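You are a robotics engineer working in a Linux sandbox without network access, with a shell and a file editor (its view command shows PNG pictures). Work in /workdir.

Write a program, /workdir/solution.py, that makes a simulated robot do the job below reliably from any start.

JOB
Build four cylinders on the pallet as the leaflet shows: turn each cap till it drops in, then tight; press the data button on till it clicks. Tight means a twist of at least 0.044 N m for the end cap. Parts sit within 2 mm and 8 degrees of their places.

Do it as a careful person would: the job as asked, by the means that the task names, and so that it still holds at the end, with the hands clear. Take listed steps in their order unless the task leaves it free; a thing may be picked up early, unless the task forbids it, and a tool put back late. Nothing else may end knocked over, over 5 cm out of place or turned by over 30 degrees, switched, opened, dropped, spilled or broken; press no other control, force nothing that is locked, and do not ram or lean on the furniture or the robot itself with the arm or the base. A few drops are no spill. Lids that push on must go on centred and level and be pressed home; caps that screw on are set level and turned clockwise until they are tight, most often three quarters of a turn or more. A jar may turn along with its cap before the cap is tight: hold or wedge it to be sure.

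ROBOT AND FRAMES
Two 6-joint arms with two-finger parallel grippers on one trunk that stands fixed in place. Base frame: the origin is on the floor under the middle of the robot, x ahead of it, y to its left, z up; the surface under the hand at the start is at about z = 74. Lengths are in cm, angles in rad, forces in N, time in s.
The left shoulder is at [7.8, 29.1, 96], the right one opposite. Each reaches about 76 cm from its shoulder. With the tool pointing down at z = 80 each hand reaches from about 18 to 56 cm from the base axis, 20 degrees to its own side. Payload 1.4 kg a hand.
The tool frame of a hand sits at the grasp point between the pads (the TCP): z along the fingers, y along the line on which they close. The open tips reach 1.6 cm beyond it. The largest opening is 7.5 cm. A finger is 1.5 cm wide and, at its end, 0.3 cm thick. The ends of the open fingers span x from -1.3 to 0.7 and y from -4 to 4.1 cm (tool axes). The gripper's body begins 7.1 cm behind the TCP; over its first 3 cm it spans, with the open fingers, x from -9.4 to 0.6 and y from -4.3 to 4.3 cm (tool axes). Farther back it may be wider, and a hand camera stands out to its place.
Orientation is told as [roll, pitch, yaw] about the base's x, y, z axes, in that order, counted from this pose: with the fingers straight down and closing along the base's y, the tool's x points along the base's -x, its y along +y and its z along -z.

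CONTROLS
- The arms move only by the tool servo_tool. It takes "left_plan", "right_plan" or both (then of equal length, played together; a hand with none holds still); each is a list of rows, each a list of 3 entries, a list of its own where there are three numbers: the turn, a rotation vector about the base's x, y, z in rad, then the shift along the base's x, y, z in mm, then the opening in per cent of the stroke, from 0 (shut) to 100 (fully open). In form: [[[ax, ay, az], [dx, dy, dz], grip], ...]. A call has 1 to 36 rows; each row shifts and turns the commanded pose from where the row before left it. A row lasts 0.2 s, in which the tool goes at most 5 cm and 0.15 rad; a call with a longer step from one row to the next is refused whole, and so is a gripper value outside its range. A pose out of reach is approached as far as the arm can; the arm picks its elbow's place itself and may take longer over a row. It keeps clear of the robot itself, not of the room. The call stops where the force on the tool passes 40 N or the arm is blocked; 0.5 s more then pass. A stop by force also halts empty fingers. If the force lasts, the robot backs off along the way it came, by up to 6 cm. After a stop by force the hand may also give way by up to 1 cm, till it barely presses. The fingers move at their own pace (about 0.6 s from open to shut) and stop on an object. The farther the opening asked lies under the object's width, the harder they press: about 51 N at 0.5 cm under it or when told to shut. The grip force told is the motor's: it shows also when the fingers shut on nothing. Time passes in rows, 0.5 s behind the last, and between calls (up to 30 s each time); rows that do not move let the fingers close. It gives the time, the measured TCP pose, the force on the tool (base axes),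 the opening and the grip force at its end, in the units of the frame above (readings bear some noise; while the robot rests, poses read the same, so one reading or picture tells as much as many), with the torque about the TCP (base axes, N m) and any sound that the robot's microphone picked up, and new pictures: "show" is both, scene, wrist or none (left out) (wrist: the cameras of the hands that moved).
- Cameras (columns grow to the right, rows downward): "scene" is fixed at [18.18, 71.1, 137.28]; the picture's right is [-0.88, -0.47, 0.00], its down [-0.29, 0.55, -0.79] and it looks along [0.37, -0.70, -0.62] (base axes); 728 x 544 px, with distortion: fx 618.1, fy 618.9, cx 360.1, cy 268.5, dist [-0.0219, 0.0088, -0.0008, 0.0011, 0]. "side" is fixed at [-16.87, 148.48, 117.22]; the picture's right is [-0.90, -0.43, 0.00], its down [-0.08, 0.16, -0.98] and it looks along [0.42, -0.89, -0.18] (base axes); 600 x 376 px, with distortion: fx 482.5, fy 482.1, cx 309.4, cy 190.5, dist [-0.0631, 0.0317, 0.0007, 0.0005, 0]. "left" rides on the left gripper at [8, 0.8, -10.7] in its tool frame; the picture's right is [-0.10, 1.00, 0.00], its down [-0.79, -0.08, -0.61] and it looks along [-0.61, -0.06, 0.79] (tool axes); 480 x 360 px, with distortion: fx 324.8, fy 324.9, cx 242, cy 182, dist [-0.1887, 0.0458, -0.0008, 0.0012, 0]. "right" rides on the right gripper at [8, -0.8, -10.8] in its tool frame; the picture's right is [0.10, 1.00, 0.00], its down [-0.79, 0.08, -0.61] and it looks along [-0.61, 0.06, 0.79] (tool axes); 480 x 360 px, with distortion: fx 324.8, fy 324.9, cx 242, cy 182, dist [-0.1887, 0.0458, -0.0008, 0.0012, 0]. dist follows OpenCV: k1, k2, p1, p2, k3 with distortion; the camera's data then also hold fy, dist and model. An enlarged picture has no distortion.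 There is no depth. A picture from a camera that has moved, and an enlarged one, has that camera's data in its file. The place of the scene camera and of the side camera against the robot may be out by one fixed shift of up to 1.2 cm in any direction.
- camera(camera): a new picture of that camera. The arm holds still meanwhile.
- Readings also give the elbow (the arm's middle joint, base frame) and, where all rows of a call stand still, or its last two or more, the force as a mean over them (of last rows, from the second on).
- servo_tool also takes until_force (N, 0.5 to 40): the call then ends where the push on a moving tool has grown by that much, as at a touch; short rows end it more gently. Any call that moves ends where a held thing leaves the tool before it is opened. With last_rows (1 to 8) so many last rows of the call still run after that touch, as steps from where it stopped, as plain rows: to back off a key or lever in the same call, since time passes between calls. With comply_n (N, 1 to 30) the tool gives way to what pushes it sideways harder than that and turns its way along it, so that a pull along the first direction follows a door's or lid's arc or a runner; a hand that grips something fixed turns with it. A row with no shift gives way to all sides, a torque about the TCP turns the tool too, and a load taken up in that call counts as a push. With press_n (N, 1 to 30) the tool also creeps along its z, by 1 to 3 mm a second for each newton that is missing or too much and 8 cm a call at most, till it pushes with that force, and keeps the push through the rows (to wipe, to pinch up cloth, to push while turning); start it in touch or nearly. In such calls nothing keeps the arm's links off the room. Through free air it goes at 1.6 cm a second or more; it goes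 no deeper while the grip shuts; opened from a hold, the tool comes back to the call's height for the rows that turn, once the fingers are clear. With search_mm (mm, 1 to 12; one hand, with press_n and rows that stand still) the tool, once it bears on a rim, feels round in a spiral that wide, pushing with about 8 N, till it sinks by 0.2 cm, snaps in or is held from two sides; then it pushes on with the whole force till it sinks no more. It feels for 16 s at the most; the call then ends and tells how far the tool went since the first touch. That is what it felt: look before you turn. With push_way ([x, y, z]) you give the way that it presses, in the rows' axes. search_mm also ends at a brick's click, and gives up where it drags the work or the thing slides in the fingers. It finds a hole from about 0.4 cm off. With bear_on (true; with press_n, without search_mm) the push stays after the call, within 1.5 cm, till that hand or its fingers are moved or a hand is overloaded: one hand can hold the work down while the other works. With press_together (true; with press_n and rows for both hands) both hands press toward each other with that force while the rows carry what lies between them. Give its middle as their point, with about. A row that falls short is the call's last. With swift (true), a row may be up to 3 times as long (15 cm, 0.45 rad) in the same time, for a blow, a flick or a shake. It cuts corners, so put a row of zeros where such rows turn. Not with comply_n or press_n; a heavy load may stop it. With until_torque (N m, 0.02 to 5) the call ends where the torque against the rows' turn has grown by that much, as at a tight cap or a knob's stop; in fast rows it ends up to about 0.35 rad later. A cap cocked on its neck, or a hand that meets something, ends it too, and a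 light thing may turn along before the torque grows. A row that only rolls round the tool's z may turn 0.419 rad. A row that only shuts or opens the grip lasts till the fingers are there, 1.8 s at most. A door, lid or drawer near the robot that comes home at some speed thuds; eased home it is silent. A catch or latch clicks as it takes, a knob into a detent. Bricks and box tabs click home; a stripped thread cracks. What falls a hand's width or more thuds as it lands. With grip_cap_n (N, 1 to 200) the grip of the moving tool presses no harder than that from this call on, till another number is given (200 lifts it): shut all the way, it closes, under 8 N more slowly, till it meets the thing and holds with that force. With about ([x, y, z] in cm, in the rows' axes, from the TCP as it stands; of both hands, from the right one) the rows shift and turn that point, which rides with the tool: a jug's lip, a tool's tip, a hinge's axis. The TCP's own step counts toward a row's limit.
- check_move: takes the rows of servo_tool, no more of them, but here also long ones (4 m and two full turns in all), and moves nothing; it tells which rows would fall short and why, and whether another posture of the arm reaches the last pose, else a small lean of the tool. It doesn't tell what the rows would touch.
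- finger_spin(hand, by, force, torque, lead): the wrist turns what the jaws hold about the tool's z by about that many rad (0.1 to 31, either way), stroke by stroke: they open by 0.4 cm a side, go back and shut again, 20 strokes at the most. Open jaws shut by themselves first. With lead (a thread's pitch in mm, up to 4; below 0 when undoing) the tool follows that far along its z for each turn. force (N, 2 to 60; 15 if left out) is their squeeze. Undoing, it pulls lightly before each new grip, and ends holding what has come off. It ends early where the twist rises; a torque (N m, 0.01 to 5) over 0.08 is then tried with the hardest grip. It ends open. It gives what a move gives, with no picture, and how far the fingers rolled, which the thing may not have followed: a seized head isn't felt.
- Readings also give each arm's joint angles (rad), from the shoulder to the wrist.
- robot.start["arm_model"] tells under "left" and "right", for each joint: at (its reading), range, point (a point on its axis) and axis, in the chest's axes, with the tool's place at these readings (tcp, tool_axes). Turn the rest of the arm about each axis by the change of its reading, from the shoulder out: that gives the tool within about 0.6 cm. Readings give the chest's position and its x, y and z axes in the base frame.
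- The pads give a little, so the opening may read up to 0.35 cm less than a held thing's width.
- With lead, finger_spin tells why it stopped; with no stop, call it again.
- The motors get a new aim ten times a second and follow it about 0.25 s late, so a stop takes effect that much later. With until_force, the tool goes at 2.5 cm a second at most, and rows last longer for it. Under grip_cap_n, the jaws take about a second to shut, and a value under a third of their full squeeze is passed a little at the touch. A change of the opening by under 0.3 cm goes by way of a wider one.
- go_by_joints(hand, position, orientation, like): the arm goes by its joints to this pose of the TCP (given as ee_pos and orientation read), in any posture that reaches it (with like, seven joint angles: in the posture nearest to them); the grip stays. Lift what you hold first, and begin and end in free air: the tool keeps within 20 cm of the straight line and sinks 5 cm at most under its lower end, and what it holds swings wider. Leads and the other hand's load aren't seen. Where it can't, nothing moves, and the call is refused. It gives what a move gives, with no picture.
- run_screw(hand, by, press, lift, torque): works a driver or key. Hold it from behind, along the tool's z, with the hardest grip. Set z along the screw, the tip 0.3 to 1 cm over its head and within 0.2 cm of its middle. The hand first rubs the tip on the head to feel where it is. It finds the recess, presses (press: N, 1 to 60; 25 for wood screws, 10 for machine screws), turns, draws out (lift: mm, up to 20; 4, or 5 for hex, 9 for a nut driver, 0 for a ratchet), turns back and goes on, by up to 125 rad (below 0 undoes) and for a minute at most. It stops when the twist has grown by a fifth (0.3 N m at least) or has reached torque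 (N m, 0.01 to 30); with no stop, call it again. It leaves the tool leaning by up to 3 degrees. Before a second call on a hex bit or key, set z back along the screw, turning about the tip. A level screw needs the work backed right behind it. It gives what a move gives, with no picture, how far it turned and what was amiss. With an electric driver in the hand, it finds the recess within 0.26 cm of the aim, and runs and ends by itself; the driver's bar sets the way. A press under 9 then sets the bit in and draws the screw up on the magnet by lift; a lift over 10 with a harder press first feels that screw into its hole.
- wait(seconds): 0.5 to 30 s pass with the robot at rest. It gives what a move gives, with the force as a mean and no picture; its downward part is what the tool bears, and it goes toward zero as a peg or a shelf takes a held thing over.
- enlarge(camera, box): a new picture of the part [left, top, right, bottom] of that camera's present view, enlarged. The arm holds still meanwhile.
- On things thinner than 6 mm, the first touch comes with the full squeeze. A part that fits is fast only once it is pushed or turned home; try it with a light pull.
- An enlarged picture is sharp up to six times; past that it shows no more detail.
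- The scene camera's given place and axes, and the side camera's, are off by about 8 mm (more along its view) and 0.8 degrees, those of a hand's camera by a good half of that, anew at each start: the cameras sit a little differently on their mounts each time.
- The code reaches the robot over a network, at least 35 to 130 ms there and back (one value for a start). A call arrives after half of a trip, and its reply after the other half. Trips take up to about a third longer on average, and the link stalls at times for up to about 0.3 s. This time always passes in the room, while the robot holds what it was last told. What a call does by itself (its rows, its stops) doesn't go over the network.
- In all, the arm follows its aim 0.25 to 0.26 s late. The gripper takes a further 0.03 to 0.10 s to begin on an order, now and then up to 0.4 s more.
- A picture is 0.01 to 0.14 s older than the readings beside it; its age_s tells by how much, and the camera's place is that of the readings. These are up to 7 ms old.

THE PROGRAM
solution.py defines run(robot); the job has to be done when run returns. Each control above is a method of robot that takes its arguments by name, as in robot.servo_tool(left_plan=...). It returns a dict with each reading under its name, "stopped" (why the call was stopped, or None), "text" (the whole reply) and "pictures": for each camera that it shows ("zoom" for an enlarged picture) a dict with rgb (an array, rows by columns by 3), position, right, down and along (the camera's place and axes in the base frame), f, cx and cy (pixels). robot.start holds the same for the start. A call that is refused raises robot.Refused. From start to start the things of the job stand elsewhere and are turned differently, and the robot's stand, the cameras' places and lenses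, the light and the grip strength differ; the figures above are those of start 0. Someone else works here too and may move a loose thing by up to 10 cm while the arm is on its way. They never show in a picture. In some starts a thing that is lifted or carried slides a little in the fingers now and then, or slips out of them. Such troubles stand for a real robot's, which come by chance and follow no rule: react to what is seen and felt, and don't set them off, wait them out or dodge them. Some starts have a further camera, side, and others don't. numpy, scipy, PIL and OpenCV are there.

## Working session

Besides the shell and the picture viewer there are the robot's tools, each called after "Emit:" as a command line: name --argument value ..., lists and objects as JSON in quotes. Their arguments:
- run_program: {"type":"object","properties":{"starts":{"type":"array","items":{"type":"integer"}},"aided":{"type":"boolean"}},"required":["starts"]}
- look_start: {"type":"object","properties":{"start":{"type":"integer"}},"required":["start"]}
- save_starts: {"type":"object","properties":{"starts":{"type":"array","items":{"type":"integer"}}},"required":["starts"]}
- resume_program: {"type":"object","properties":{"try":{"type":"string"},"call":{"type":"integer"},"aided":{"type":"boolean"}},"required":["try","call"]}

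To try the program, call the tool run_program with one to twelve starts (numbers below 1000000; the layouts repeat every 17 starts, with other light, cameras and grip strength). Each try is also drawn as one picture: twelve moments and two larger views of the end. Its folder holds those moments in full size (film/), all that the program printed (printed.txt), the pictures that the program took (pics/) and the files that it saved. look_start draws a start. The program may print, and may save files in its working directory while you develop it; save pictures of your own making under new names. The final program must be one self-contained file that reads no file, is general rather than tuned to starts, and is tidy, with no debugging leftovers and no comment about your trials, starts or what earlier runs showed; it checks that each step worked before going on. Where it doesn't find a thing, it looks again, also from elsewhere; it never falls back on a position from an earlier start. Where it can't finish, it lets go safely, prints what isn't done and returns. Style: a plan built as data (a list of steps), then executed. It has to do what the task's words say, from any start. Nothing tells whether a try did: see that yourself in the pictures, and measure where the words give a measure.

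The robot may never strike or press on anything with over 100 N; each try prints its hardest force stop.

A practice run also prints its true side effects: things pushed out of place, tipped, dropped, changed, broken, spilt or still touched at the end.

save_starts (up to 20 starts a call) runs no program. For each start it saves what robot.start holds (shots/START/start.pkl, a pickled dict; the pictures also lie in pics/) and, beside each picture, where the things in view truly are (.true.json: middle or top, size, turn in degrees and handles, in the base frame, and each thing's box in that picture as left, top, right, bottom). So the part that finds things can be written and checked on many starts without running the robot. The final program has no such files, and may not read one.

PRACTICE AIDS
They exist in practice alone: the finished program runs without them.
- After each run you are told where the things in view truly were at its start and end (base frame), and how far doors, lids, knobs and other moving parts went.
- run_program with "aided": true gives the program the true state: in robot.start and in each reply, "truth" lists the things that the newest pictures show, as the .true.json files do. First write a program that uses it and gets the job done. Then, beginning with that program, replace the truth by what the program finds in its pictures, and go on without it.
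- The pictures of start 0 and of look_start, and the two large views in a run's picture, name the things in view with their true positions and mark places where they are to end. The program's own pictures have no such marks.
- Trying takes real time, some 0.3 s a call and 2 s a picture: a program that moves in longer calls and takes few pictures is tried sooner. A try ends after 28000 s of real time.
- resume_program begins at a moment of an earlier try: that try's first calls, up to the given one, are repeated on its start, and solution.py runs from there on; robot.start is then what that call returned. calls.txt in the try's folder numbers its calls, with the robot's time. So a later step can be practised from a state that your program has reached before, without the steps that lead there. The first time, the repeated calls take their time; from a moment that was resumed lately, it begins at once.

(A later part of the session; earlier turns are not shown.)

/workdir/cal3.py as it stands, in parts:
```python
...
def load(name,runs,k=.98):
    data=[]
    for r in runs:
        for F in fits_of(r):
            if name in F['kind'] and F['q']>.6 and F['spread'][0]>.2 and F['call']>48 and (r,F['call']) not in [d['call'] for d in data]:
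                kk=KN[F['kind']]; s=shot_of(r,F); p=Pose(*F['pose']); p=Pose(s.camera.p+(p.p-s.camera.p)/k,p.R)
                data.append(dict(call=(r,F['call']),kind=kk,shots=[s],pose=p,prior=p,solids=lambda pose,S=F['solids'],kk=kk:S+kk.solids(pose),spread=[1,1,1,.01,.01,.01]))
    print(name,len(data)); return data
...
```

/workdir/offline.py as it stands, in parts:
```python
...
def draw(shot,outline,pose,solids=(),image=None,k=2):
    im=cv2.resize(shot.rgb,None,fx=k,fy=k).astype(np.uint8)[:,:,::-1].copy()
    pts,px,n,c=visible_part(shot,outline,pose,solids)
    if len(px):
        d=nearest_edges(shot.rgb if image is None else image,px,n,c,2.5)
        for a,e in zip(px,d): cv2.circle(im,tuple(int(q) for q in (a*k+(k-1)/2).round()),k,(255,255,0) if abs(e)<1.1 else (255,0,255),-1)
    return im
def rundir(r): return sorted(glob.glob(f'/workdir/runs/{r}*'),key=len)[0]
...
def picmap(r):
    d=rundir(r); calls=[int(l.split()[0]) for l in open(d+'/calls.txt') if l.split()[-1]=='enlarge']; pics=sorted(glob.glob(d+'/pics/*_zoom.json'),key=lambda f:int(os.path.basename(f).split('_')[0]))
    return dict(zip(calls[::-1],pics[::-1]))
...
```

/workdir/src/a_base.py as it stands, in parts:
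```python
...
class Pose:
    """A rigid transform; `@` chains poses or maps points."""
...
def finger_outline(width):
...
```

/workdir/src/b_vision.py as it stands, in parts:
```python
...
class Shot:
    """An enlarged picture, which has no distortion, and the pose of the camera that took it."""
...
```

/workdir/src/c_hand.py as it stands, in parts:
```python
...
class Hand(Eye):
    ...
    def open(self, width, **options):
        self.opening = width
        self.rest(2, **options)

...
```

```bash
cd /workdir && grep -h "fingers " runs/042*/log.txt | cut -c1-90 | head -24; echo; grep "turned\|pressed\|TROUBLE\|STEP" runs/042_start36/log.txt | cut -c1-210 | head -50
```

```text
[7 8s] fingers left [0.2,0.31,-0.2] 0.9
[13 13s] fingers right [0.1,0.03,-0.28] 0.9
[7 9s] fingers left [0.74,-0.38,-0.81] 0.82
[13 13s] fingers right [-0.17,-0.13,-0.28] 0.23
[18 19s] fingers right [-0.11,-0.1,-0.28] 0.33
[23 24s] fingers right [0.15,0.07,-0.29] 0.31
[28 29s] fingers right [0.1,0.06,-0.27] 0.24
[140 76s] fingers left [0.72,-0.38,-0.78] 0.86
[146 80s] fingers right [-0.29,-0.22,-0.28] 0.26
[151 86s] fingers right [-0.25,-0.2,-0.28] 0.35
[156 91s] fingers right [0.17,0.11,-0.23] 0.31
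[161 96s] fingers right [0.22,0.14,-0.3] 0.24
[173 110s] fingers left [0.73,-0.38,-0.79] 0.84
[179 114s] fingers right [0.01,-0.01,-0.28] 0.23
[184 121s] fingers right [-0.35,-0.26,-0.29] 0.31
[189 126s] fingers right [0.19,0.13,-0.18] 0.3
[194 131s] fingers right [0.18,0.1,-0.25] 0.2
[206 145s] fingers left [0.74,-0.38,-0.81] 0.87
[212 150s] fingers right [-0.08,-0.08,-0.29] 0.22
[217 155s] fingers right [-0.18,-0.15,-0.29] 0.29
[222 160s] fingers right [0.19,0.14,-0.19] 0.27
[227 165s] fingers right [0.1,0.07,-0.24] 0.28
[239 180s] fingers left [0.73,-0.38,-0.79] 0.86
[245 184s] fingers right [-0.24,-0.19,-0.3] 0.24

[0 0s] STEP 0 find the pallet and the parts
[91 38s] STEP 3 wide-bore barrel at pocket 1
[173 148s] STEP 7 large piston at pocket 1
[202 182s] STEP 11 spring at pocket 1
[265 269s] STEP 15 end cap at pocket 1
[309 343s] STEP 16 end cap at pocket 1
[317 354s] pressed 11.98 [0.13,-0.06,-0.4] [-4.5, -1.3, 12.3] 
[318 356s] turned 16.25 [1.03,0.58,0.52] [1.6, 1.2, -1.0] [0.05, -0.12, 0.02] barrel 60.8,-3.4 z78.7 y129 t0 cap 60.8,-3.4 z80.0 y-79 t0 stopped in row 4 (right hand): the arm was blocked (hand on something out
[325 367s] pressed 10.45 [0.1,-0.21,-0.33] [0.2, 0.3, 11.2] stops so far: 1
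[326 370s] turned 16.56 [0.99,0.43,0.45] [1.1, 0.8, -1.1] [0.03, -0.07, -0.04] barrel 60.7,-3.4 z78.7 y129 t0 cap 60.7,-3.4 z80.0 y-79 t0 stopped in row 5 (right hand): the arm was blocked (hand on something ou
[333 380s] pressed 9.11 [0.31,-0.08,-0.33] [-4.8, -1.1, 8.9] stops so far: 2
[334 382s] turned 16.76 [0.04,-0.0,-0.26] [6.0, 1.7, 7.0] [0.05, -0.21, 0.1] barrel 60.7,-3.4 z78.7 y129 t0 cap 60.7,-3.4 z80.0 y-84 t0 None
[335 385s] turned 34.36 [0.78,0.37,0.42] [2.0, 0.2, -0.3] [0.05, -0.08, 0.02] barrel 60.7,-3.4 z78.7 y128 t0 cap 60.7,-3.4 z80.0 y-97 t0 stopped in row 5 (right hand): the arm was blocked (hand on something out
[342 396s] pressed 8.64 [0.2,-0.06,-0.18] [6.3, 1.0, 8.5] stops so far: 3
[343 398s] turned 16.94 [0.23,0.05,-0.24] [7.6, 1.6, 6.8] [0.02, -0.06, 0.11] barrel 60.7,-3.4 z78.7 y128 t0 cap 60.7,-3.4 z80.0 y-98 t0 None
[344 400s] turned 33.9 [0.9,0.35,0.52] [0.9, 1.0, -1.0] [0.05, -0.06, -0.01] barrel 60.7,-3.4 z78.7 y128 t0 cap 60.7,-3.4 z80.0 y-98 t0 stopped in row 5 (right hand): the arm was blocked (hand on something outs
[351 411s] pressed 8.63 [0.11,0.09,-0.26] [-0.3, -0.7, 9.4] stops so far: 4
[352 414s] turned 16.8 [0.27,-0.15,-0.26] [2.9, 0.9, 8.6] [0.01, -0.06, 0.04] barrel 60.7,-3.4 z78.7 y127 t0 cap 60.7,-3.4 z80.0 y-99 t0 None
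[353 416s] turned 34.56 [0.08,-0.07,-0.18] [5.5, 3.3, 7.0] [-0.09, -0.15, 0.02] barrel 60.7,-3.4 z78.7 y127 t0 cap 60.7,-3.5 z80.0 y-100 t0 None
[354 418s] turned 51.57 [-0.53,-0.19,-0.19] [-2.1, -2.2, 8.8] [0.01, -0.13, 0.06] barrel 60.6,-3.5 z78.7 y127 t0 cap 60.6,-3.5 z80.0 y-103 t0 None
[361 432s] pressed 8.65 [0.14,-0.07,-0.24] [-2.5, -0.8, 7.7] stops so far: 4
[362 434s] turned 16.64 [0.08,-0.11,-0.22] [1.7, 0.7, 9.2] [0.0, -0.12, 0.03] barrel 60.7,-3.4 z78.7 y126 t0 cap 60.7,-3.4 z80.0 y-103 t0 None
[363 437s] turned 34.61 [0.74,0.34,0.55] [2.0, 0.4, -0.6] [0.06, -0.1, 0.0] barrel 60.6,-3.4 z78.7 y126 t0 cap 60.6,-3.4 z80.0 y-103 t0 stopped in row 5 (right hand): the arm was blocked (hand on something outs
[370 448s] pressed 8.59 [0.13,-0.14,-0.2] [2.5, 1.5, 8.3] stops so far: 5
[371 449s] turned 16.73 [0.09,-0.06,-0.22] [2.9, 1.0, 7.7] [0.06, -0.11, -0.01] barrel 60.6,-3.5 z78.7 y126 t0 cap 60.6,-3.5 z80.0 y-104 t0 None
[372 451s] turned 34.5 [0.03,-0.2,-0.23] [-5.1, -1.6, 8.1] [-0.03, -0.23, 0.05] barrel 60.6,-3.5 z78.7 y126 t0 cap 60.6,-3.5 z80.0 y-104 t0 None
[373 453s] turned 51.49 [-0.43,0.01,-0.11] [-6.1, -4.3, 8.3] [0.0, -0.13, 0.08] barrel 60.6,-3.5 z78.7 y125 t0 cap 60.6,-3.5 z80.0 y-104 t0 None
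[374 455s] turned 68.56 [-0.03,0.06,0.03] [5.2, 3.0, 8.6] [-0.09, -0.01, 0.05] barrel 60.6,-3.5 z78.7 y125 t0 cap 60.6,-3.5 z80.0 y-104 t0 None
[381 470s] pressed 8.66 [0.25,-0.12,-0.23] [1.4, -0.3, 10.0] stops so far: 5
[382 472s] turned 16.45 [0.13,-0.08,-0.22] [2.0, 1.2, 10.1] [-0.02, -0.07, 0.01] barrel 60.7,-3.4 z78.7 y125 t0 cap 60.7,-3.4 z80.0 y-104 t0 None
[383 475s] turned 34.4 [0.06,-0.0,-0.14] [6.5, 2.3, 8.0] [-0.01, -0.09, 0.04] barrel 60.7,-3.4 z78.7 y125 t0 cap 60.7,-3.4 z80.0 y-104 t0 None
[384 477s] turned 51.83 [-0.32,-0.17,-0.11] [-0.4, -0.5, 8.2] [-0.01, -0.13, 0.05] barrel 60.6,-3.5 z78.7 y124 t0 cap 60.6,-3.5 z80.0 y-107 t0 None
[385 480s] turned 68.4 [-0.09,-0.03,-0.05] [-2.6, -2.0, 9.0] [-0.1, -0.12, 0.05] barrel 60.6,-3.5 z78.7 y124 t0 cap 60.6,-3.5 z80.0 y-107 t0 None
[392 495s] pressed 8.66 [0.24,-0.16,-0.22] [2.4, 0.7, 9.9] stops so far: 5
[393 497s] turned 16.9 [0.12,-0.02,-0.28] [-3.9, -2.3, 10.6] [0.12, -0.11, 0.03] barrel 60.7,-3.4 z78.7 y124 t0 cap 60.7,-3.4 z80.0 y-107 t0 None
[394 499s] turned 34.5 [0.91,0.37,0.61] [1.8, 0.3, -1.6] [0.07, -0.08, -0.03] barrel 60.7,-3.4 z78.7 y124 t0 cap 60.7,-3.4 z80.0 y-107 t0 stopped in row 5 (right hand): the arm was blocked (hand on something ou
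[397 501s] TROUBLE the end cap did not get tight
[412 526s] pressed 8.64 [0.23,-0.1,-0.27] [-3.2, -0.8, 9.2] stops so far: 6
[413 528s] turned 16.27 [0.18,0.28,-0.26] [2.1, 1.9, 8.4] [-0.02, -0.16, 0.07] barrel 60.7,-3.5 z78.7 y123 t0 cap 60.7,-3.5 z80.0 y-108 t0 None
[414 531s] turned 33.63 [0.33,0.93,0.28] [1.0, 0.5, -2.2] [0.08, -0.07, -0.01] barrel 60.8,-3.4 z78.7 y120 t0 cap 60.8,-3.4 z80.0 y-112 t0 stopped in row 5 (right hand): the arm was blocked (hand on something o
[421 542s] pressed 8.66 [0.25,-0.1,-0.19] [-5.8, -1.5, 10.7] stops so far: 7
[422 545s] turned 16.38 [0.08,0.16,-0.25] [-4.6, -1.8, 9.4] [0.03, -0.2, 0.11] barrel 60.7,-3.5 z78.7 y120 t0 cap 60.7,-3.5 z80.0 y-113 t0 None
[423 548s] turned 33.31 [0.63,0.96,0.64] [0.6, 1.1, -1.1] [0.04, -0.08, -0.01] barrel 60.6,-3.5 z78.7 y119 t0 cap 60.6,-3.5 z80.0 y-113 t0 stopped in row 5 (right hand): the arm was blocked (hand on something o
[430 558s] pressed 8.67 [0.19,-0.12,-0.19] [1.1, 0.5, 9.6] stops so far: 8
[431 560s] turned 16.53 [0.16,0.23,-0.24] [2.1, 1.3, 8.7] [0.02, -0.12, 0.01] barrel 60.7,-3.5 z78.7 y119 t0 cap 60.7,-3.5 z80.0 y-113 t0 None
[432 563s] turned 33.22 [0.58,0.96,0.47] [0.8, 0.9, -0.8] [0.06, -0.1, 0.03] barrel 60.6,-3.5 z78.7 y118 t0 cap 60.6,-3.5 z80.0 y-114 t0 stopped in row 5 (right hand): the arm was blocked (hand on something out
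[439 574s] pressed 8.66 [0.25,-0.12,-0.16] [6.1, 1.7, 9.3] stops so far: 9
[440 577s] turned 16.32 [0.2,0.27,-0.17] [8.1, 2.1, 6.9] [0.0, -0.09, 0.08] barrel 60.6,-3.5 z78.7 y118 t0 cap 60.7,-3.5 z80.0 y-114 t0 None
[441 579s] turned 33.74 [0.75,0.81,0.49] [0.6, 0.1, -0.4] [0.08, -0.09, 0.03] barrel 60.6,-3.5 z78.7 y117 t0 cap 60.6,-3.5 z80.0 y-115 t0 stopped in row 5 (right hand): the arm was blocked (hand on something ou
[448 590s] pressed 8.67 [0.15,-0.06,-0.27] [-6.0, -1.2, 8.8] stops so far: 10
```

```bash
cd /workdir && cat > an18.py <<'E'
import re,glob,sys
for d in sorted(sum([glob.glob(f'runs/{r}*') for r in sys.argv[1:]],[])):
    out='';
    for l in open(d+'/log.txt'):
        if 'STEP' in l:
            if out.count('|'): print(d[5:],out[:330])
            out=l.split('STEP')[1][:3]
        m=re.search(r'pressed (\S+)',l)
        if m: out+=f' |{float(m[1]):.0f}N'
        m=re.search(r'(turned|inspect).*barrel \S+ z\S+ y(\S+) t\S+ cap \S+ z(\S+) y(\S+) t\S+ ?(.*)',l)
        if m and (m[1]=='turned' or '|' not in out):
            s=f" {(int(m[4])-int(m[2])+60)%120-60}"+(f"/b{m[2]}"+('T' if 'torque' in m[5] else 'B' if 'blocked' in m[5] else '') if m[1]=='turned' else '')
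            if not out.endswith(s) or m[1]=='turned': out+=s
    if out.count('|'): print(d[5:],out[:330])
E
python3 an18.py 040 042; grep -m1 -h "blocked" runs/042_start36/log.txt | cut -c1-600
```

```text
040_start17  2  |10N
040_start17  16 46 |14N 33/b170B |14N 18/b170B |14N 11/b166B |14N 2/b166B |17N 1/b161B |17N 1/b153B |20N 1/b147B |20N 1/b135B |14N 1/b128B |14N 1/b124B |14N 1/b120B |14N 1/b119B |17N 1/b114B |17N 1/b107B |20N 1/b101B |20N 1/b95B |14N 1/b91B |14N 1/b89B |14N 1/b85B |14N 1/b83B |17N 1/b78B |17N 1/b71B |20N 1/b71B |14N 1/b70B |14N 1/b70B |14N 
040_start19  2  |10N
040_start21  2  |10N
040_start24  2  |10N
040_start25  2  |10N
040_start26  2  |10N
040_start27  2  |10N
040_start27  11 |5N
040_start27  16 37 |14N 20/b68 4/b67 -5/b65 -7/b64 |14N -8/b60T |14N -8/b57T
040_start27  18 55 |14N 39/b-99 23/b-100 10/b-102T |14N 11/b-103T
040_start27  20 44 |14N 27/b45 11/b44 0/b41 -1/b36 |14N -1/b35T |14N -1/b35T
040_start27  22 |14N |14N |14N
040_start28  2  |10N
040_start28  16 -59 |14N 44/b10 27/b9 19/b8 20/b6 |14N 16/b5T |14N 16/b2 15/b1 16/b-1 |14N 15/b-3T |17N 16/b-4T
040_start28  18 |14N |14N |14N
040_start28  20 50 |14N 33/b61 17/b60 5/b58 4/b57 |14N 4/b56T |14N 4/b56T
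040_start28  22 53 |14N 37/b-73 23/b-75 18/b-76 9/b-76 |14N 8/b-76T |14N 8/b-77 8/b-85 |14N 9/b-86T |17N 8/b-86T
040_start29  2  |10N
040_start29  16 |14N |14N
040_start29  18 54 |14N 37/b110 20/b109 8/b108 9/b104 |14N 8/b103T |14N 8/b100T
040_start29  20 |14N
040_start31  2  |10N
040_start31  16 53 |14N 38/b46 20/b46 9/b44 10/b42 |14N 9/b41T |14N 9/b40T
040_start31  18 |14N |14N |14N |14N |17N |17N
040_start31  20 39 |14N 22/b-27 6/b-27 5/b-28 3/b-29 |14N -6/b-31 -7/b-32 |14N -6/b-35 -6/b-38 |14N -6/b-38T |17N -6/b-38T
040_start31  22 -57 |14N 46/b-40 30/b-41 22/b-43 20/b-44 |14N 17/b-46 18/b-48 18/b-49 |14N 17/b-49T |14N 18/b-52T
040_start33  2  |10N
040_start33  16 56 |14N 39/b-167 23/b-168 11/b-170 12/b-172 |14N 12/b-173T |14N 12/b-173T
040_start33  18 |14N |14N |14N
040_start33  20 52 |14N 35/b-132 19/b-133 8/b-136 8/b-139 |14N 8/b-140T |14N 8/b-141T
042_start36  16 39 |12N 32/b129B |10N 32/b129B |9N 27/b129 15/b128B |9N 14/b128 14/b128B |9N 14/b127 13/b127 10/b127 |9N 11/b126 11/b126B |9N 10/b126 10/b126 11/b125 11/b125 |9N 11/b125 11/b125 9/b124 9/b124 |9N 9/b124 9/b124B |9N 9/b123 8/b120B |9N 7/b120 8/b119B |9N 8/b119 8/b118B |9N 8/b118 8/b117B |9N 8/b117 7/b117B |9N 8/b116 8/b115B |
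042_start44  16 58 |14N 43/b70 26/b70 14/b67 13/b64 |14N 14/b58T |14N 13/b55T
042_start49  16 49 |14N 32/b64 15/b63 4/b61 4/b60 |14N 4/b59T |14N 4/b58T
[318 356s]     r 4 d [-1.34,-0.11,-0.24] w [-0.1,-0.01,-0.27] -> [61.54,-3.84,81.88] F [1.6,1.2,-1.0] T [0.05,-0.12,0.02] g 2.02 0.0 {'until_torque': np.float64(0.06946743375204198)} stops so far: 1 | stopped in row 4 (right hand): the arm was blocked (hand on something outside); the commanded pose is now the measured one
```

```bash
cd /workdir && awk '/STEP 15/,/STEP 16/' runs/042_start36/log.txt | grep "laid\|inspect\|pinched\|lifted\|regrip" | cut -c1-200; sed -n '/STEP 16/,$p' runs/042_start36/log.txt | grep "^\[3[1-5][0-9] .*  r " | cut -c1-150 | head -24
```

```text
[306 341s] laid barrel 60.8,-3.4 z78.7 y131 t0 cap 60.8,-3.4 z80.0 y-70 t0
[308 341s] inspect end cap [0.08,0.02,0.07] [-1.58,-0.66] 0.77 81 True barrel 60.8,-3.4 z78.7 y131 t0 cap 60.8,-3.4 z80.0 y-70 t0
[310 345s]     r 3 d [0.01,-0.32,2.17] w [0.1,-0.08,0.26] -> [60.56,-4.14,84.49] F [-5.9,-2.5,-0.8] T [0.05,-0.07,0.1] g 2.02 0.1  
[314 348s]     r 9 d [0.26,-0.15,-2.18] w [0.01,-0.01,0.08] -> [61.13,-4.49,83.4] F [1.0,0.2,0.3] T [-0.06,0.08,-0.05] g 2.02 0.2  
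[317 354s]     r 22 d [-6.06,-3.04,-10.04] w [-0.15,0.27,-0.02] -> [60.9,-4.55,81.2] F [-4.5,-1.3,12.3] T [0.05,-0.14,-0.05] g 2.03 0.1  
[318 356s]     r 4 d [-1.34,-0.11,-0.24] w [-0.1,-0.01,-0.27] -> [61.54,-3.84,81.88] F [1.6,1.2,-1.0] T [0.05,-0.12,0.02] g 2.02 0.0 {'until_torque': 
[319 358s]     r 5 d [0.03,0.01,2.47] w [0.0,-0.0,-0.0] -> [60.5,-4.36,82.77] F [-0.3,0.0,-1.0] T [0.04,-0.04,0.04] g 2.02 0.2  stops so far: 1
[322 362s]     r 11 d [0.48,0.04,-0.45] w [0.01,-0.01,0.28] -> [61.14,-4.21,83.52] F [-3.3,-1.2,0.0] T [-0.04,0.01,-0.02] g 2.02 0.2  stops so far: 1
[325 367s]     r 20 d [-5.27,-2.87,-9.24] w [-0.12,0.24,-0.02] -> [60.86,-4.7,81.28] F [0.2,0.3,11.2] T [0.06,-0.09,-0.03] g 2.02 0.0  stops so far: 1
[326 370s]     r 5 d [-1.17,0.08,-0.29] w [-0.09,-0.0,-0.28] -> [61.49,-3.99,81.82] F [1.1,0.8,-1.1] T [0.03,-0.07,-0.04] g 2.02 0.1 {'until_torque': 
[327 372s]     r 5 d [0.03,0.01,2.47] w [0.0,-0.0,-0.0] -> [60.42,-4.46,82.81] F [0.5,1.0,-1.2] T [0.03,-0.03,0.0] g 2.02 0.1  stops so far: 2
[330 375s]     r 11 d [0.53,0.14,-0.46] w [0.01,-0.02,0.29] -> [61.24,-4.23,83.41] F [-4.2,-0.8,0.3] T [-0.06,0.01,-0.03] g 2.02 0.1  stops so far: 2
[333 380s]     r 18 d [-4.67,-2.48,-8.26] w [-0.1,0.21,-0.01] -> [61.04,-4.55,81.27] F [-4.8,-1.1,8.9] T [0.05,-0.15,-0.06] g 2.03 0.0  stops so far: 
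[334 382s]     r 4 d [-1.23,-0.0,-0.17] w [-0.08,0.01,-0.27] -> [60.49,-4.41,81.14] F [6.0,1.7,7.0] T [0.05,-0.21,0.1] g 2.02 0.1 {'until_torque': np.
[335 385s]     r 5 d [-0.4,0.08,-0.05] w [-0.09,-0.01,-0.28] -> [61.13,-3.88,81.63] F [2.0,0.2,-0.3] T [0.05,-0.08,0.02] g 2.02 0.1 {'until_torque': n
[336 386s]     r 5 d [0.03,0.01,2.47] w [0.0,-0.0,-0.0] -> [60.25,-4.29,82.75] F [0.2,-0.5,-1.5] T [0.05,0.0,0.0] g 2.02 0.0  stops so far: 3
[339 391s]     r 16 d [0.75,-0.07,-0.41] w [0.03,-0.02,0.59] -> [61.28,-4.08,83.67] F [0.6,0.1,0.0] T [-0.05,0.07,-0.01] g 2.02 0.0  stops so far: 3
[342 396s]     r 18 d [-4.48,-2.49,-8.22] w [-0.1,0.21,-0.02] -> [60.91,-4.54,81.4] F [6.3,1.0,8.5] T [0.03,-0.02,-0.01] g 2.03 0.0  stops so far: 3
[343 398s]     r 5 d [-1.16,-0.02,-0.36] w [-0.08,0.0,-0.28] -> [60.65,-4.37,81.13] F [7.6,1.6,6.8] T [0.02,-0.06,0.11] g 2.03 0.1 {'until_torque': np
[344 400s]     r 5 d [-0.56,0.06,0.01] w [-0.09,-0.01,-0.28] -> [61.22,-3.92,81.7] F [0.9,1.0,-1.0] T [0.05,-0.06,-0.01] g 2.02 0.1 {'until_torque': n
[345 402s]     r 5 d [0.03,0.01,2.47] w [0.0,-0.0,-0.0] -> [60.24,-4.36,82.82] F [-0.1,-0.1,-0.7] T [0.02,-0.05,0.03] g 2.02 0.1  stops so far: 4
[348 407s]     r 16 d [0.74,-0.01,-0.52] w [0.02,-0.02,0.59] -> [61.28,-4.22,83.53] F [2.4,0.9,1.4] T [-0.02,0.04,0.0] g 2.02 0.1  stops so far: 4
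[351 411s]     r 17 d [-4.51,-2.38,-8.02] w [-0.1,0.2,-0.02] -> [60.78,-4.36,81.33] F [-0.3,-0.7,9.4] T [0.02,-0.07,0.01] g 2.03 0.0  stops so far: 4
[352 414s]     r 5 d [-1.02,-0.14,-0.26] w [-0.07,0.01,-0.28] -> [60.66,-4.53,81.13] F [2.9,0.9,8.6] T [0.01,-0.06,0.04] g 2.02 0.1 {'until_torque': n
[353 416s]     r 5 d [-0.6,0.23,0.01] w [-0.09,-0.01,-0.28] -> [60.36,-4.31,81.04] F [5.5,3.3,7.0] T [-0.09,-0.15,0.02] g 2.02 0.1 {'until_torque': np
[354 418s]     r 4 d [0.07,0.38,0.19] w [-0.07,-0.02,-0.28] -> [59.74,-4.25,80.93] F [-2.1,-2.2,8.8] T [0.01,-0.13,0.06] g 2.02 0.1 {'until_torque': n
```

```bash
cd /workdir && for r in 040_start17 042_start36; do grep -h "until_torque" runs/$r/log.txt | sed -E 's/^\[[0-9]+ [0-9]+s\] +([lr] [0-9]+) d (\S+) w (\S+) -> (\S+).*stopped in (row [0-9]+).*/\1 \2 \3 \4 BLOCK \5/; s/^\[[0-9]+ [0-9]+s\] +([lr] [0-9]+) d (\S+) w (\S+) -> (\S+).*/\1 \2 \3 \4 ok/' | head -14; echo; done; grep -h -B1 "until_torque" runs/040_start28/log.txt | grep "  [lr] " | cut -c1-90 | sed -n 1,8p;  grep -h -B1 "pressed" runs/040_start28/log.txt runs/040_start33/log.txt runs/040_start31/log.txt| grep "  [lr] " | cut -c1-90 | awk 'NR%4==0'
```

```text
l 16 [-8.32,4.05,-10.85] [0.12,0.41,-0.33] [60.62,2.73,83.44] BLOCK row 16
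l 16 [-8.34,4.27,-10.74] [0.12,0.41,-0.33] [60.61,2.64,83.32] BLOCK row 16
l 16 [-8.5,4.1,-10.73] [0.12,0.41,-0.34] [60.71,2.61,83.4] BLOCK row 16
l 16 [-8.35,4.21,-10.72] [0.12,0.41,-0.33] [60.37,2.77,83.26] BLOCK row 16
l 19 [-10.03,4.99,-12.44] [0.14,0.48,-0.34] [60.34,2.85,83.17] BLOCK row 19
l 19 [-10.2,4.87,-12.43] [0.13,0.48,-0.33] [60.38,3.01,83.09] BLOCK row 19
l 22 [-11.75,5.99,-13.6] [0.15,0.54,-0.33] [60.21,2.8,83.11] BLOCK row 22
l 22 [-11.99,6.06,-13.59] [0.16,0.56,-0.33] [59.99,2.68,83.04] BLOCK row 22
l 17 [-8.68,4.11,-10.79] [0.12,0.41,-0.33] [60.87,2.75,83.43] BLOCK row 17
l 16 [-8.45,4.25,-10.7] [0.11,0.4,-0.33] [60.45,2.48,83.37] BLOCK row 16
l 16 [-8.41,3.93,-10.67] [0.12,0.41,-0.34] [60.68,2.74,83.46] BLOCK row 16
l 4 [-0.4,0.91,-0.15] [-0.07,0.05,-0.27] [61.05,2.48,83.57] BLOCK row 4
l 19 [-10.18,4.92,-12.36] [0.14,0.48,-0.33] [60.4,3.03,83.15] BLOCK row 19
l 19 [-9.98,4.99,-12.3] [0.13,0.48,-0.33] [60.26,2.71,83.21] BLOCK row 19

r 4 [-1.34,-0.11,-0.24] [-0.1,-0.01,-0.27] [61.54,-3.84,81.88] BLOCK row 4
r 5 [-1.17,0.08,-0.29] [-0.09,-0.0,-0.28] [61.49,-3.99,81.82] BLOCK row 5
r 4 [-1.23,-0.0,-0.17] [-0.08,0.01,-0.27] [60.49,-4.41,81.14] ok
r 5 [-0.4,0.08,-0.05] [-0.09,-0.01,-0.28] [61.13,-3.88,81.63] BLOCK row 5
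r 5 [-1.16,-0.02,-0.36] [-0.08,0.0,-0.28] [60.65,-4.37,81.13] ok
r 5 [-0.56,0.06,0.01] [-0.09,-0.01,-0.28] [61.22,-3.92,81.7] BLOCK row 5
r 5 [-1.02,-0.14,-0.26] [-0.07,0.01,-0.28] [60.66,-4.53,81.13] ok
r 5 [-0.6,0.23,0.01] [-0.09,-0.01,-0.28] [60.36,-4.31,81.04] ok
r 4 [0.07,0.38,0.19] [-0.07,-0.02,-0.28] [59.74,-4.25,80.93] ok
r 4 [-1.05,0.01,-0.29] [-0.07,0.01,-0.28] [60.49,-4.5,81.16] ok
r 5 [-0.44,0.2,-0.08] [-0.09,-0.01,-0.28] [61.06,-3.91,81.73] BLOCK row 5
r 4 [-1.03,0.07,-0.34] [-0.08,0.01,-0.28] [60.46,-4.45,81.12] ok
r 5 [-0.47,0.14,-0.11] [-0.08,-0.01,-0.28] [60.28,-4.45,80.94] ok
r 4 [0.13,0.49,0.2] [-0.08,-0.03,-0.27] [59.82,-4.06,80.94] ok

[1080 1068s]     l 5 d [0.03,-0.23,0.0] w [-0.04,0.01,-0.3] -> [51.04,16.98,81.8] F [-2.8,
[1081 1070s]     l 5 d [-0.09,0.01,0.01] w [-0.04,0.01,-0.31] -> [51.02,16.88,81.74] F [-1
[1082 1073s]     l 5 d [0.05,-0.03,0.07] w [-0.03,0.01,-0.3] -> [51.15,16.88,81.74] F [-5.
[1083 1076s]     l 5 d [-0.16,-0.04,0.09] w [-0.04,0.01,-0.3] -> [51.25,16.62,81.73] F [-5
[1091 1093s]     l 5 d [-0.08,-0.17,0.0] w [-0.04,0.01,-0.3] -> [51.25,17.03,82.12] F [2.2
[1099 1104s]     l 5 d [-0.08,-0.16,0.01] w [-0.04,0.01,-0.3] -> [51.29,16.94,81.75] F [-2
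[1100 1106s]     l 5 d [-0.16,-0.1,0.03] w [-0.04,0.01,-0.31] -> [51.5,16.77,81.73] F [-1.
[1101 1108s]     l 5 d [-0.26,-0.01,0.1] w [-0.04,0.02,-0.3] -> [51.66,16.58,81.76] F [0.3
[1098 1102s]     l 13 d [-2.66,0.82,-6.35] w [0.05,0.13,0.01] -> [51.14,17.11,81.74] F [-7
[1206 1251s]     l 14 d [-2.27,1.63,-6.49] w [0.1,0.13,0.0] -> [48.78,6.55,81.8] F [0.7,0.
[1270 1334s]     l 10 d [-2.63,0.87,-4.98] w [0.04,0.11,0.0] -> [44.59,18.72,81.74] F [-2.
[1417 1552s]     r 25 d [-4.89,-4.84,-11.38] w [-0.21,0.16,0.61] -> [42.48,6.26,81.82] F [
[658 738s]     r 14 d [-3.21,-1.96,-6.22] w [-0.08,0.13,-0.01] -> [52.13,-1.57,81.98] F [2
[795 906s]     r 14 d [-3.04,-1.07,-6.66] w [-0.05,0.14,0.01] -> [52.41,-12.53,81.84] F [-
[115 74s]     l 10 d [-2.64,0.61,-4.58] w [0.02,0.12,0.0] -> [50.72,21.48,81.21] F [-2.3,0
[909 924s]     l 13 d [-3.47,0.88,-6.0] w [0.05,0.16,-0.01] -> [53.88,15.89,82.07] F [3.9,
[948 997s]     l 17 d [-4.52,1.24,-7.86] w [0.05,0.19,0.0] -> [53.94,15.88,81.91] F [-4.3,
[1052 1125s]     l 13 d [-3.8,0.03,-5.39] w [-0.02,0.14,-0.0] -> [47.55,27.54,81.96] F [1.
[1155 1258s]     l 13 d [-3.46,1.66,-5.6] w [0.01,0.15,0.01] -> [47.18,15.89,82.02] F [-1.
```

```bash
cd /workdir && cat > an19.py <<'E'
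import sys
exec(open('offline.py').read())
def views_of(run,side,calls):
    d=rundir(run); out=[]
    S=pickle.load(open(d+'/snaps.pkl','rb')); h=S[0][2][side=='right']; tm=Pose(*h['told_mount'][1:])
    for c,w in calls:
        f=picmap(run)[c]; p=json.load(open(f)); p['rgb']=cv2.imread(f[:-4]+'png')[:,:,::-1]; sh=Shot(p,tm)
        out.append((sh,sh.rgb,lambda eye,w=w: finger_outline(w),lambda pose: []))
    return out
def calls_of(run,side):
    L=open(rundir(run)+'/log.txt').read().split('\n'); out=[]
    for i,l in enumerate(L):
        m=re.match(r'\[(\d+) .*  '+side[0]+r' 2 d \[0.0,0.0,0.0\].* g (\S+)',l)
        if m and len(out)<2: out.append((int(m[1])+1,float(m[2])))
    return out
if __name__=='__main__':
    ims=[]
    for side in ('left','right'):
        for v in views_of('042_start38',side,calls_of('042_start38',side)): ims.append(draw(v[0],v[2](None),Pose(),k=1))
    cv2.imwrite('m.png',np.vstack([np.hstack(ims[:2]),np.hstack(ims[2:])]))
E
python3 an19.py; grep "fit\|TROUBLE\|PLACE end" runs/042_start44/log.txt | grep -B6 "TROUBLE" | cut -c1-150
```

```text
[189 164s]   fit 189 end cap [58.21,-34.85,74.67] moved [-0.38,0.3,0.67] tilt [1.3,1.1] q 0.33 82
[190 164s]   fit 190 end cap [57.43,-42.75,73.96] moved [0.14,-0.0,-0.04] tilt [-0.9,0.2] q 0.21 75
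[191 164s]   fit 191 end cap [46.62,-33.44,74.02] moved [-0.08,0.11,0.02] tilt [0.3,1.6] q 0.33 81
[191 164s]   fit 191 end cap [46.65,-33.39,74.02] moved [0.03,0.05,0.01] tilt [0.3,2.6] q 0.27 81
[191 164s]   fit 191 end cap [45.69,-33.6,75.08] moved [-0.1,-0.14,0.19] tilt [1.1,1.8] q 0.23 81
[191 164s]   fit 191 end cap [47.39,-33.37,73.13] moved [-0.04,0.05,-0.01] tilt [-0.6,2.3] q 0.27 81
[192 164s] TROUBLE the end cap is not where it was seen
--
[199 172s]   fit 199 end cap [63.98,16.57,74.03] moved [-0.02,-0.04,0.03] tilt [0.3,0.4] q 0.57 69
[199 172s]   fit 199 end cap [63.57,16.47,74.23] moved [-0.41,-0.11,0.2] tilt [0.0,2.1] q 0.65 66
[199 172s]   fit 199 end cap [62.53,15.58,74.94] moved [-0.26,-0.19,0.14] tilt [0.4,3.2] q 0.72 64
[199 172s]   fit 199 end cap [62.92,15.93,74.66] moved [-0.38,-0.35,0.29] tilt [0.0,3.0] q 0.78 64
[202 183s]   fit 202 end cap [48.47,5.28,74.08] moved [-0.13,0.15,0.08] tilt [1.2,0.5] q 0.14 81
[204 183s]   fit 204 end cap [48.43,5.24,74.12] moved [-0.16,0.11,0.12] tilt [0.5,0.5] q 0.16 81
[205 183s] TROUBLE the end cap is not where it was seen
```

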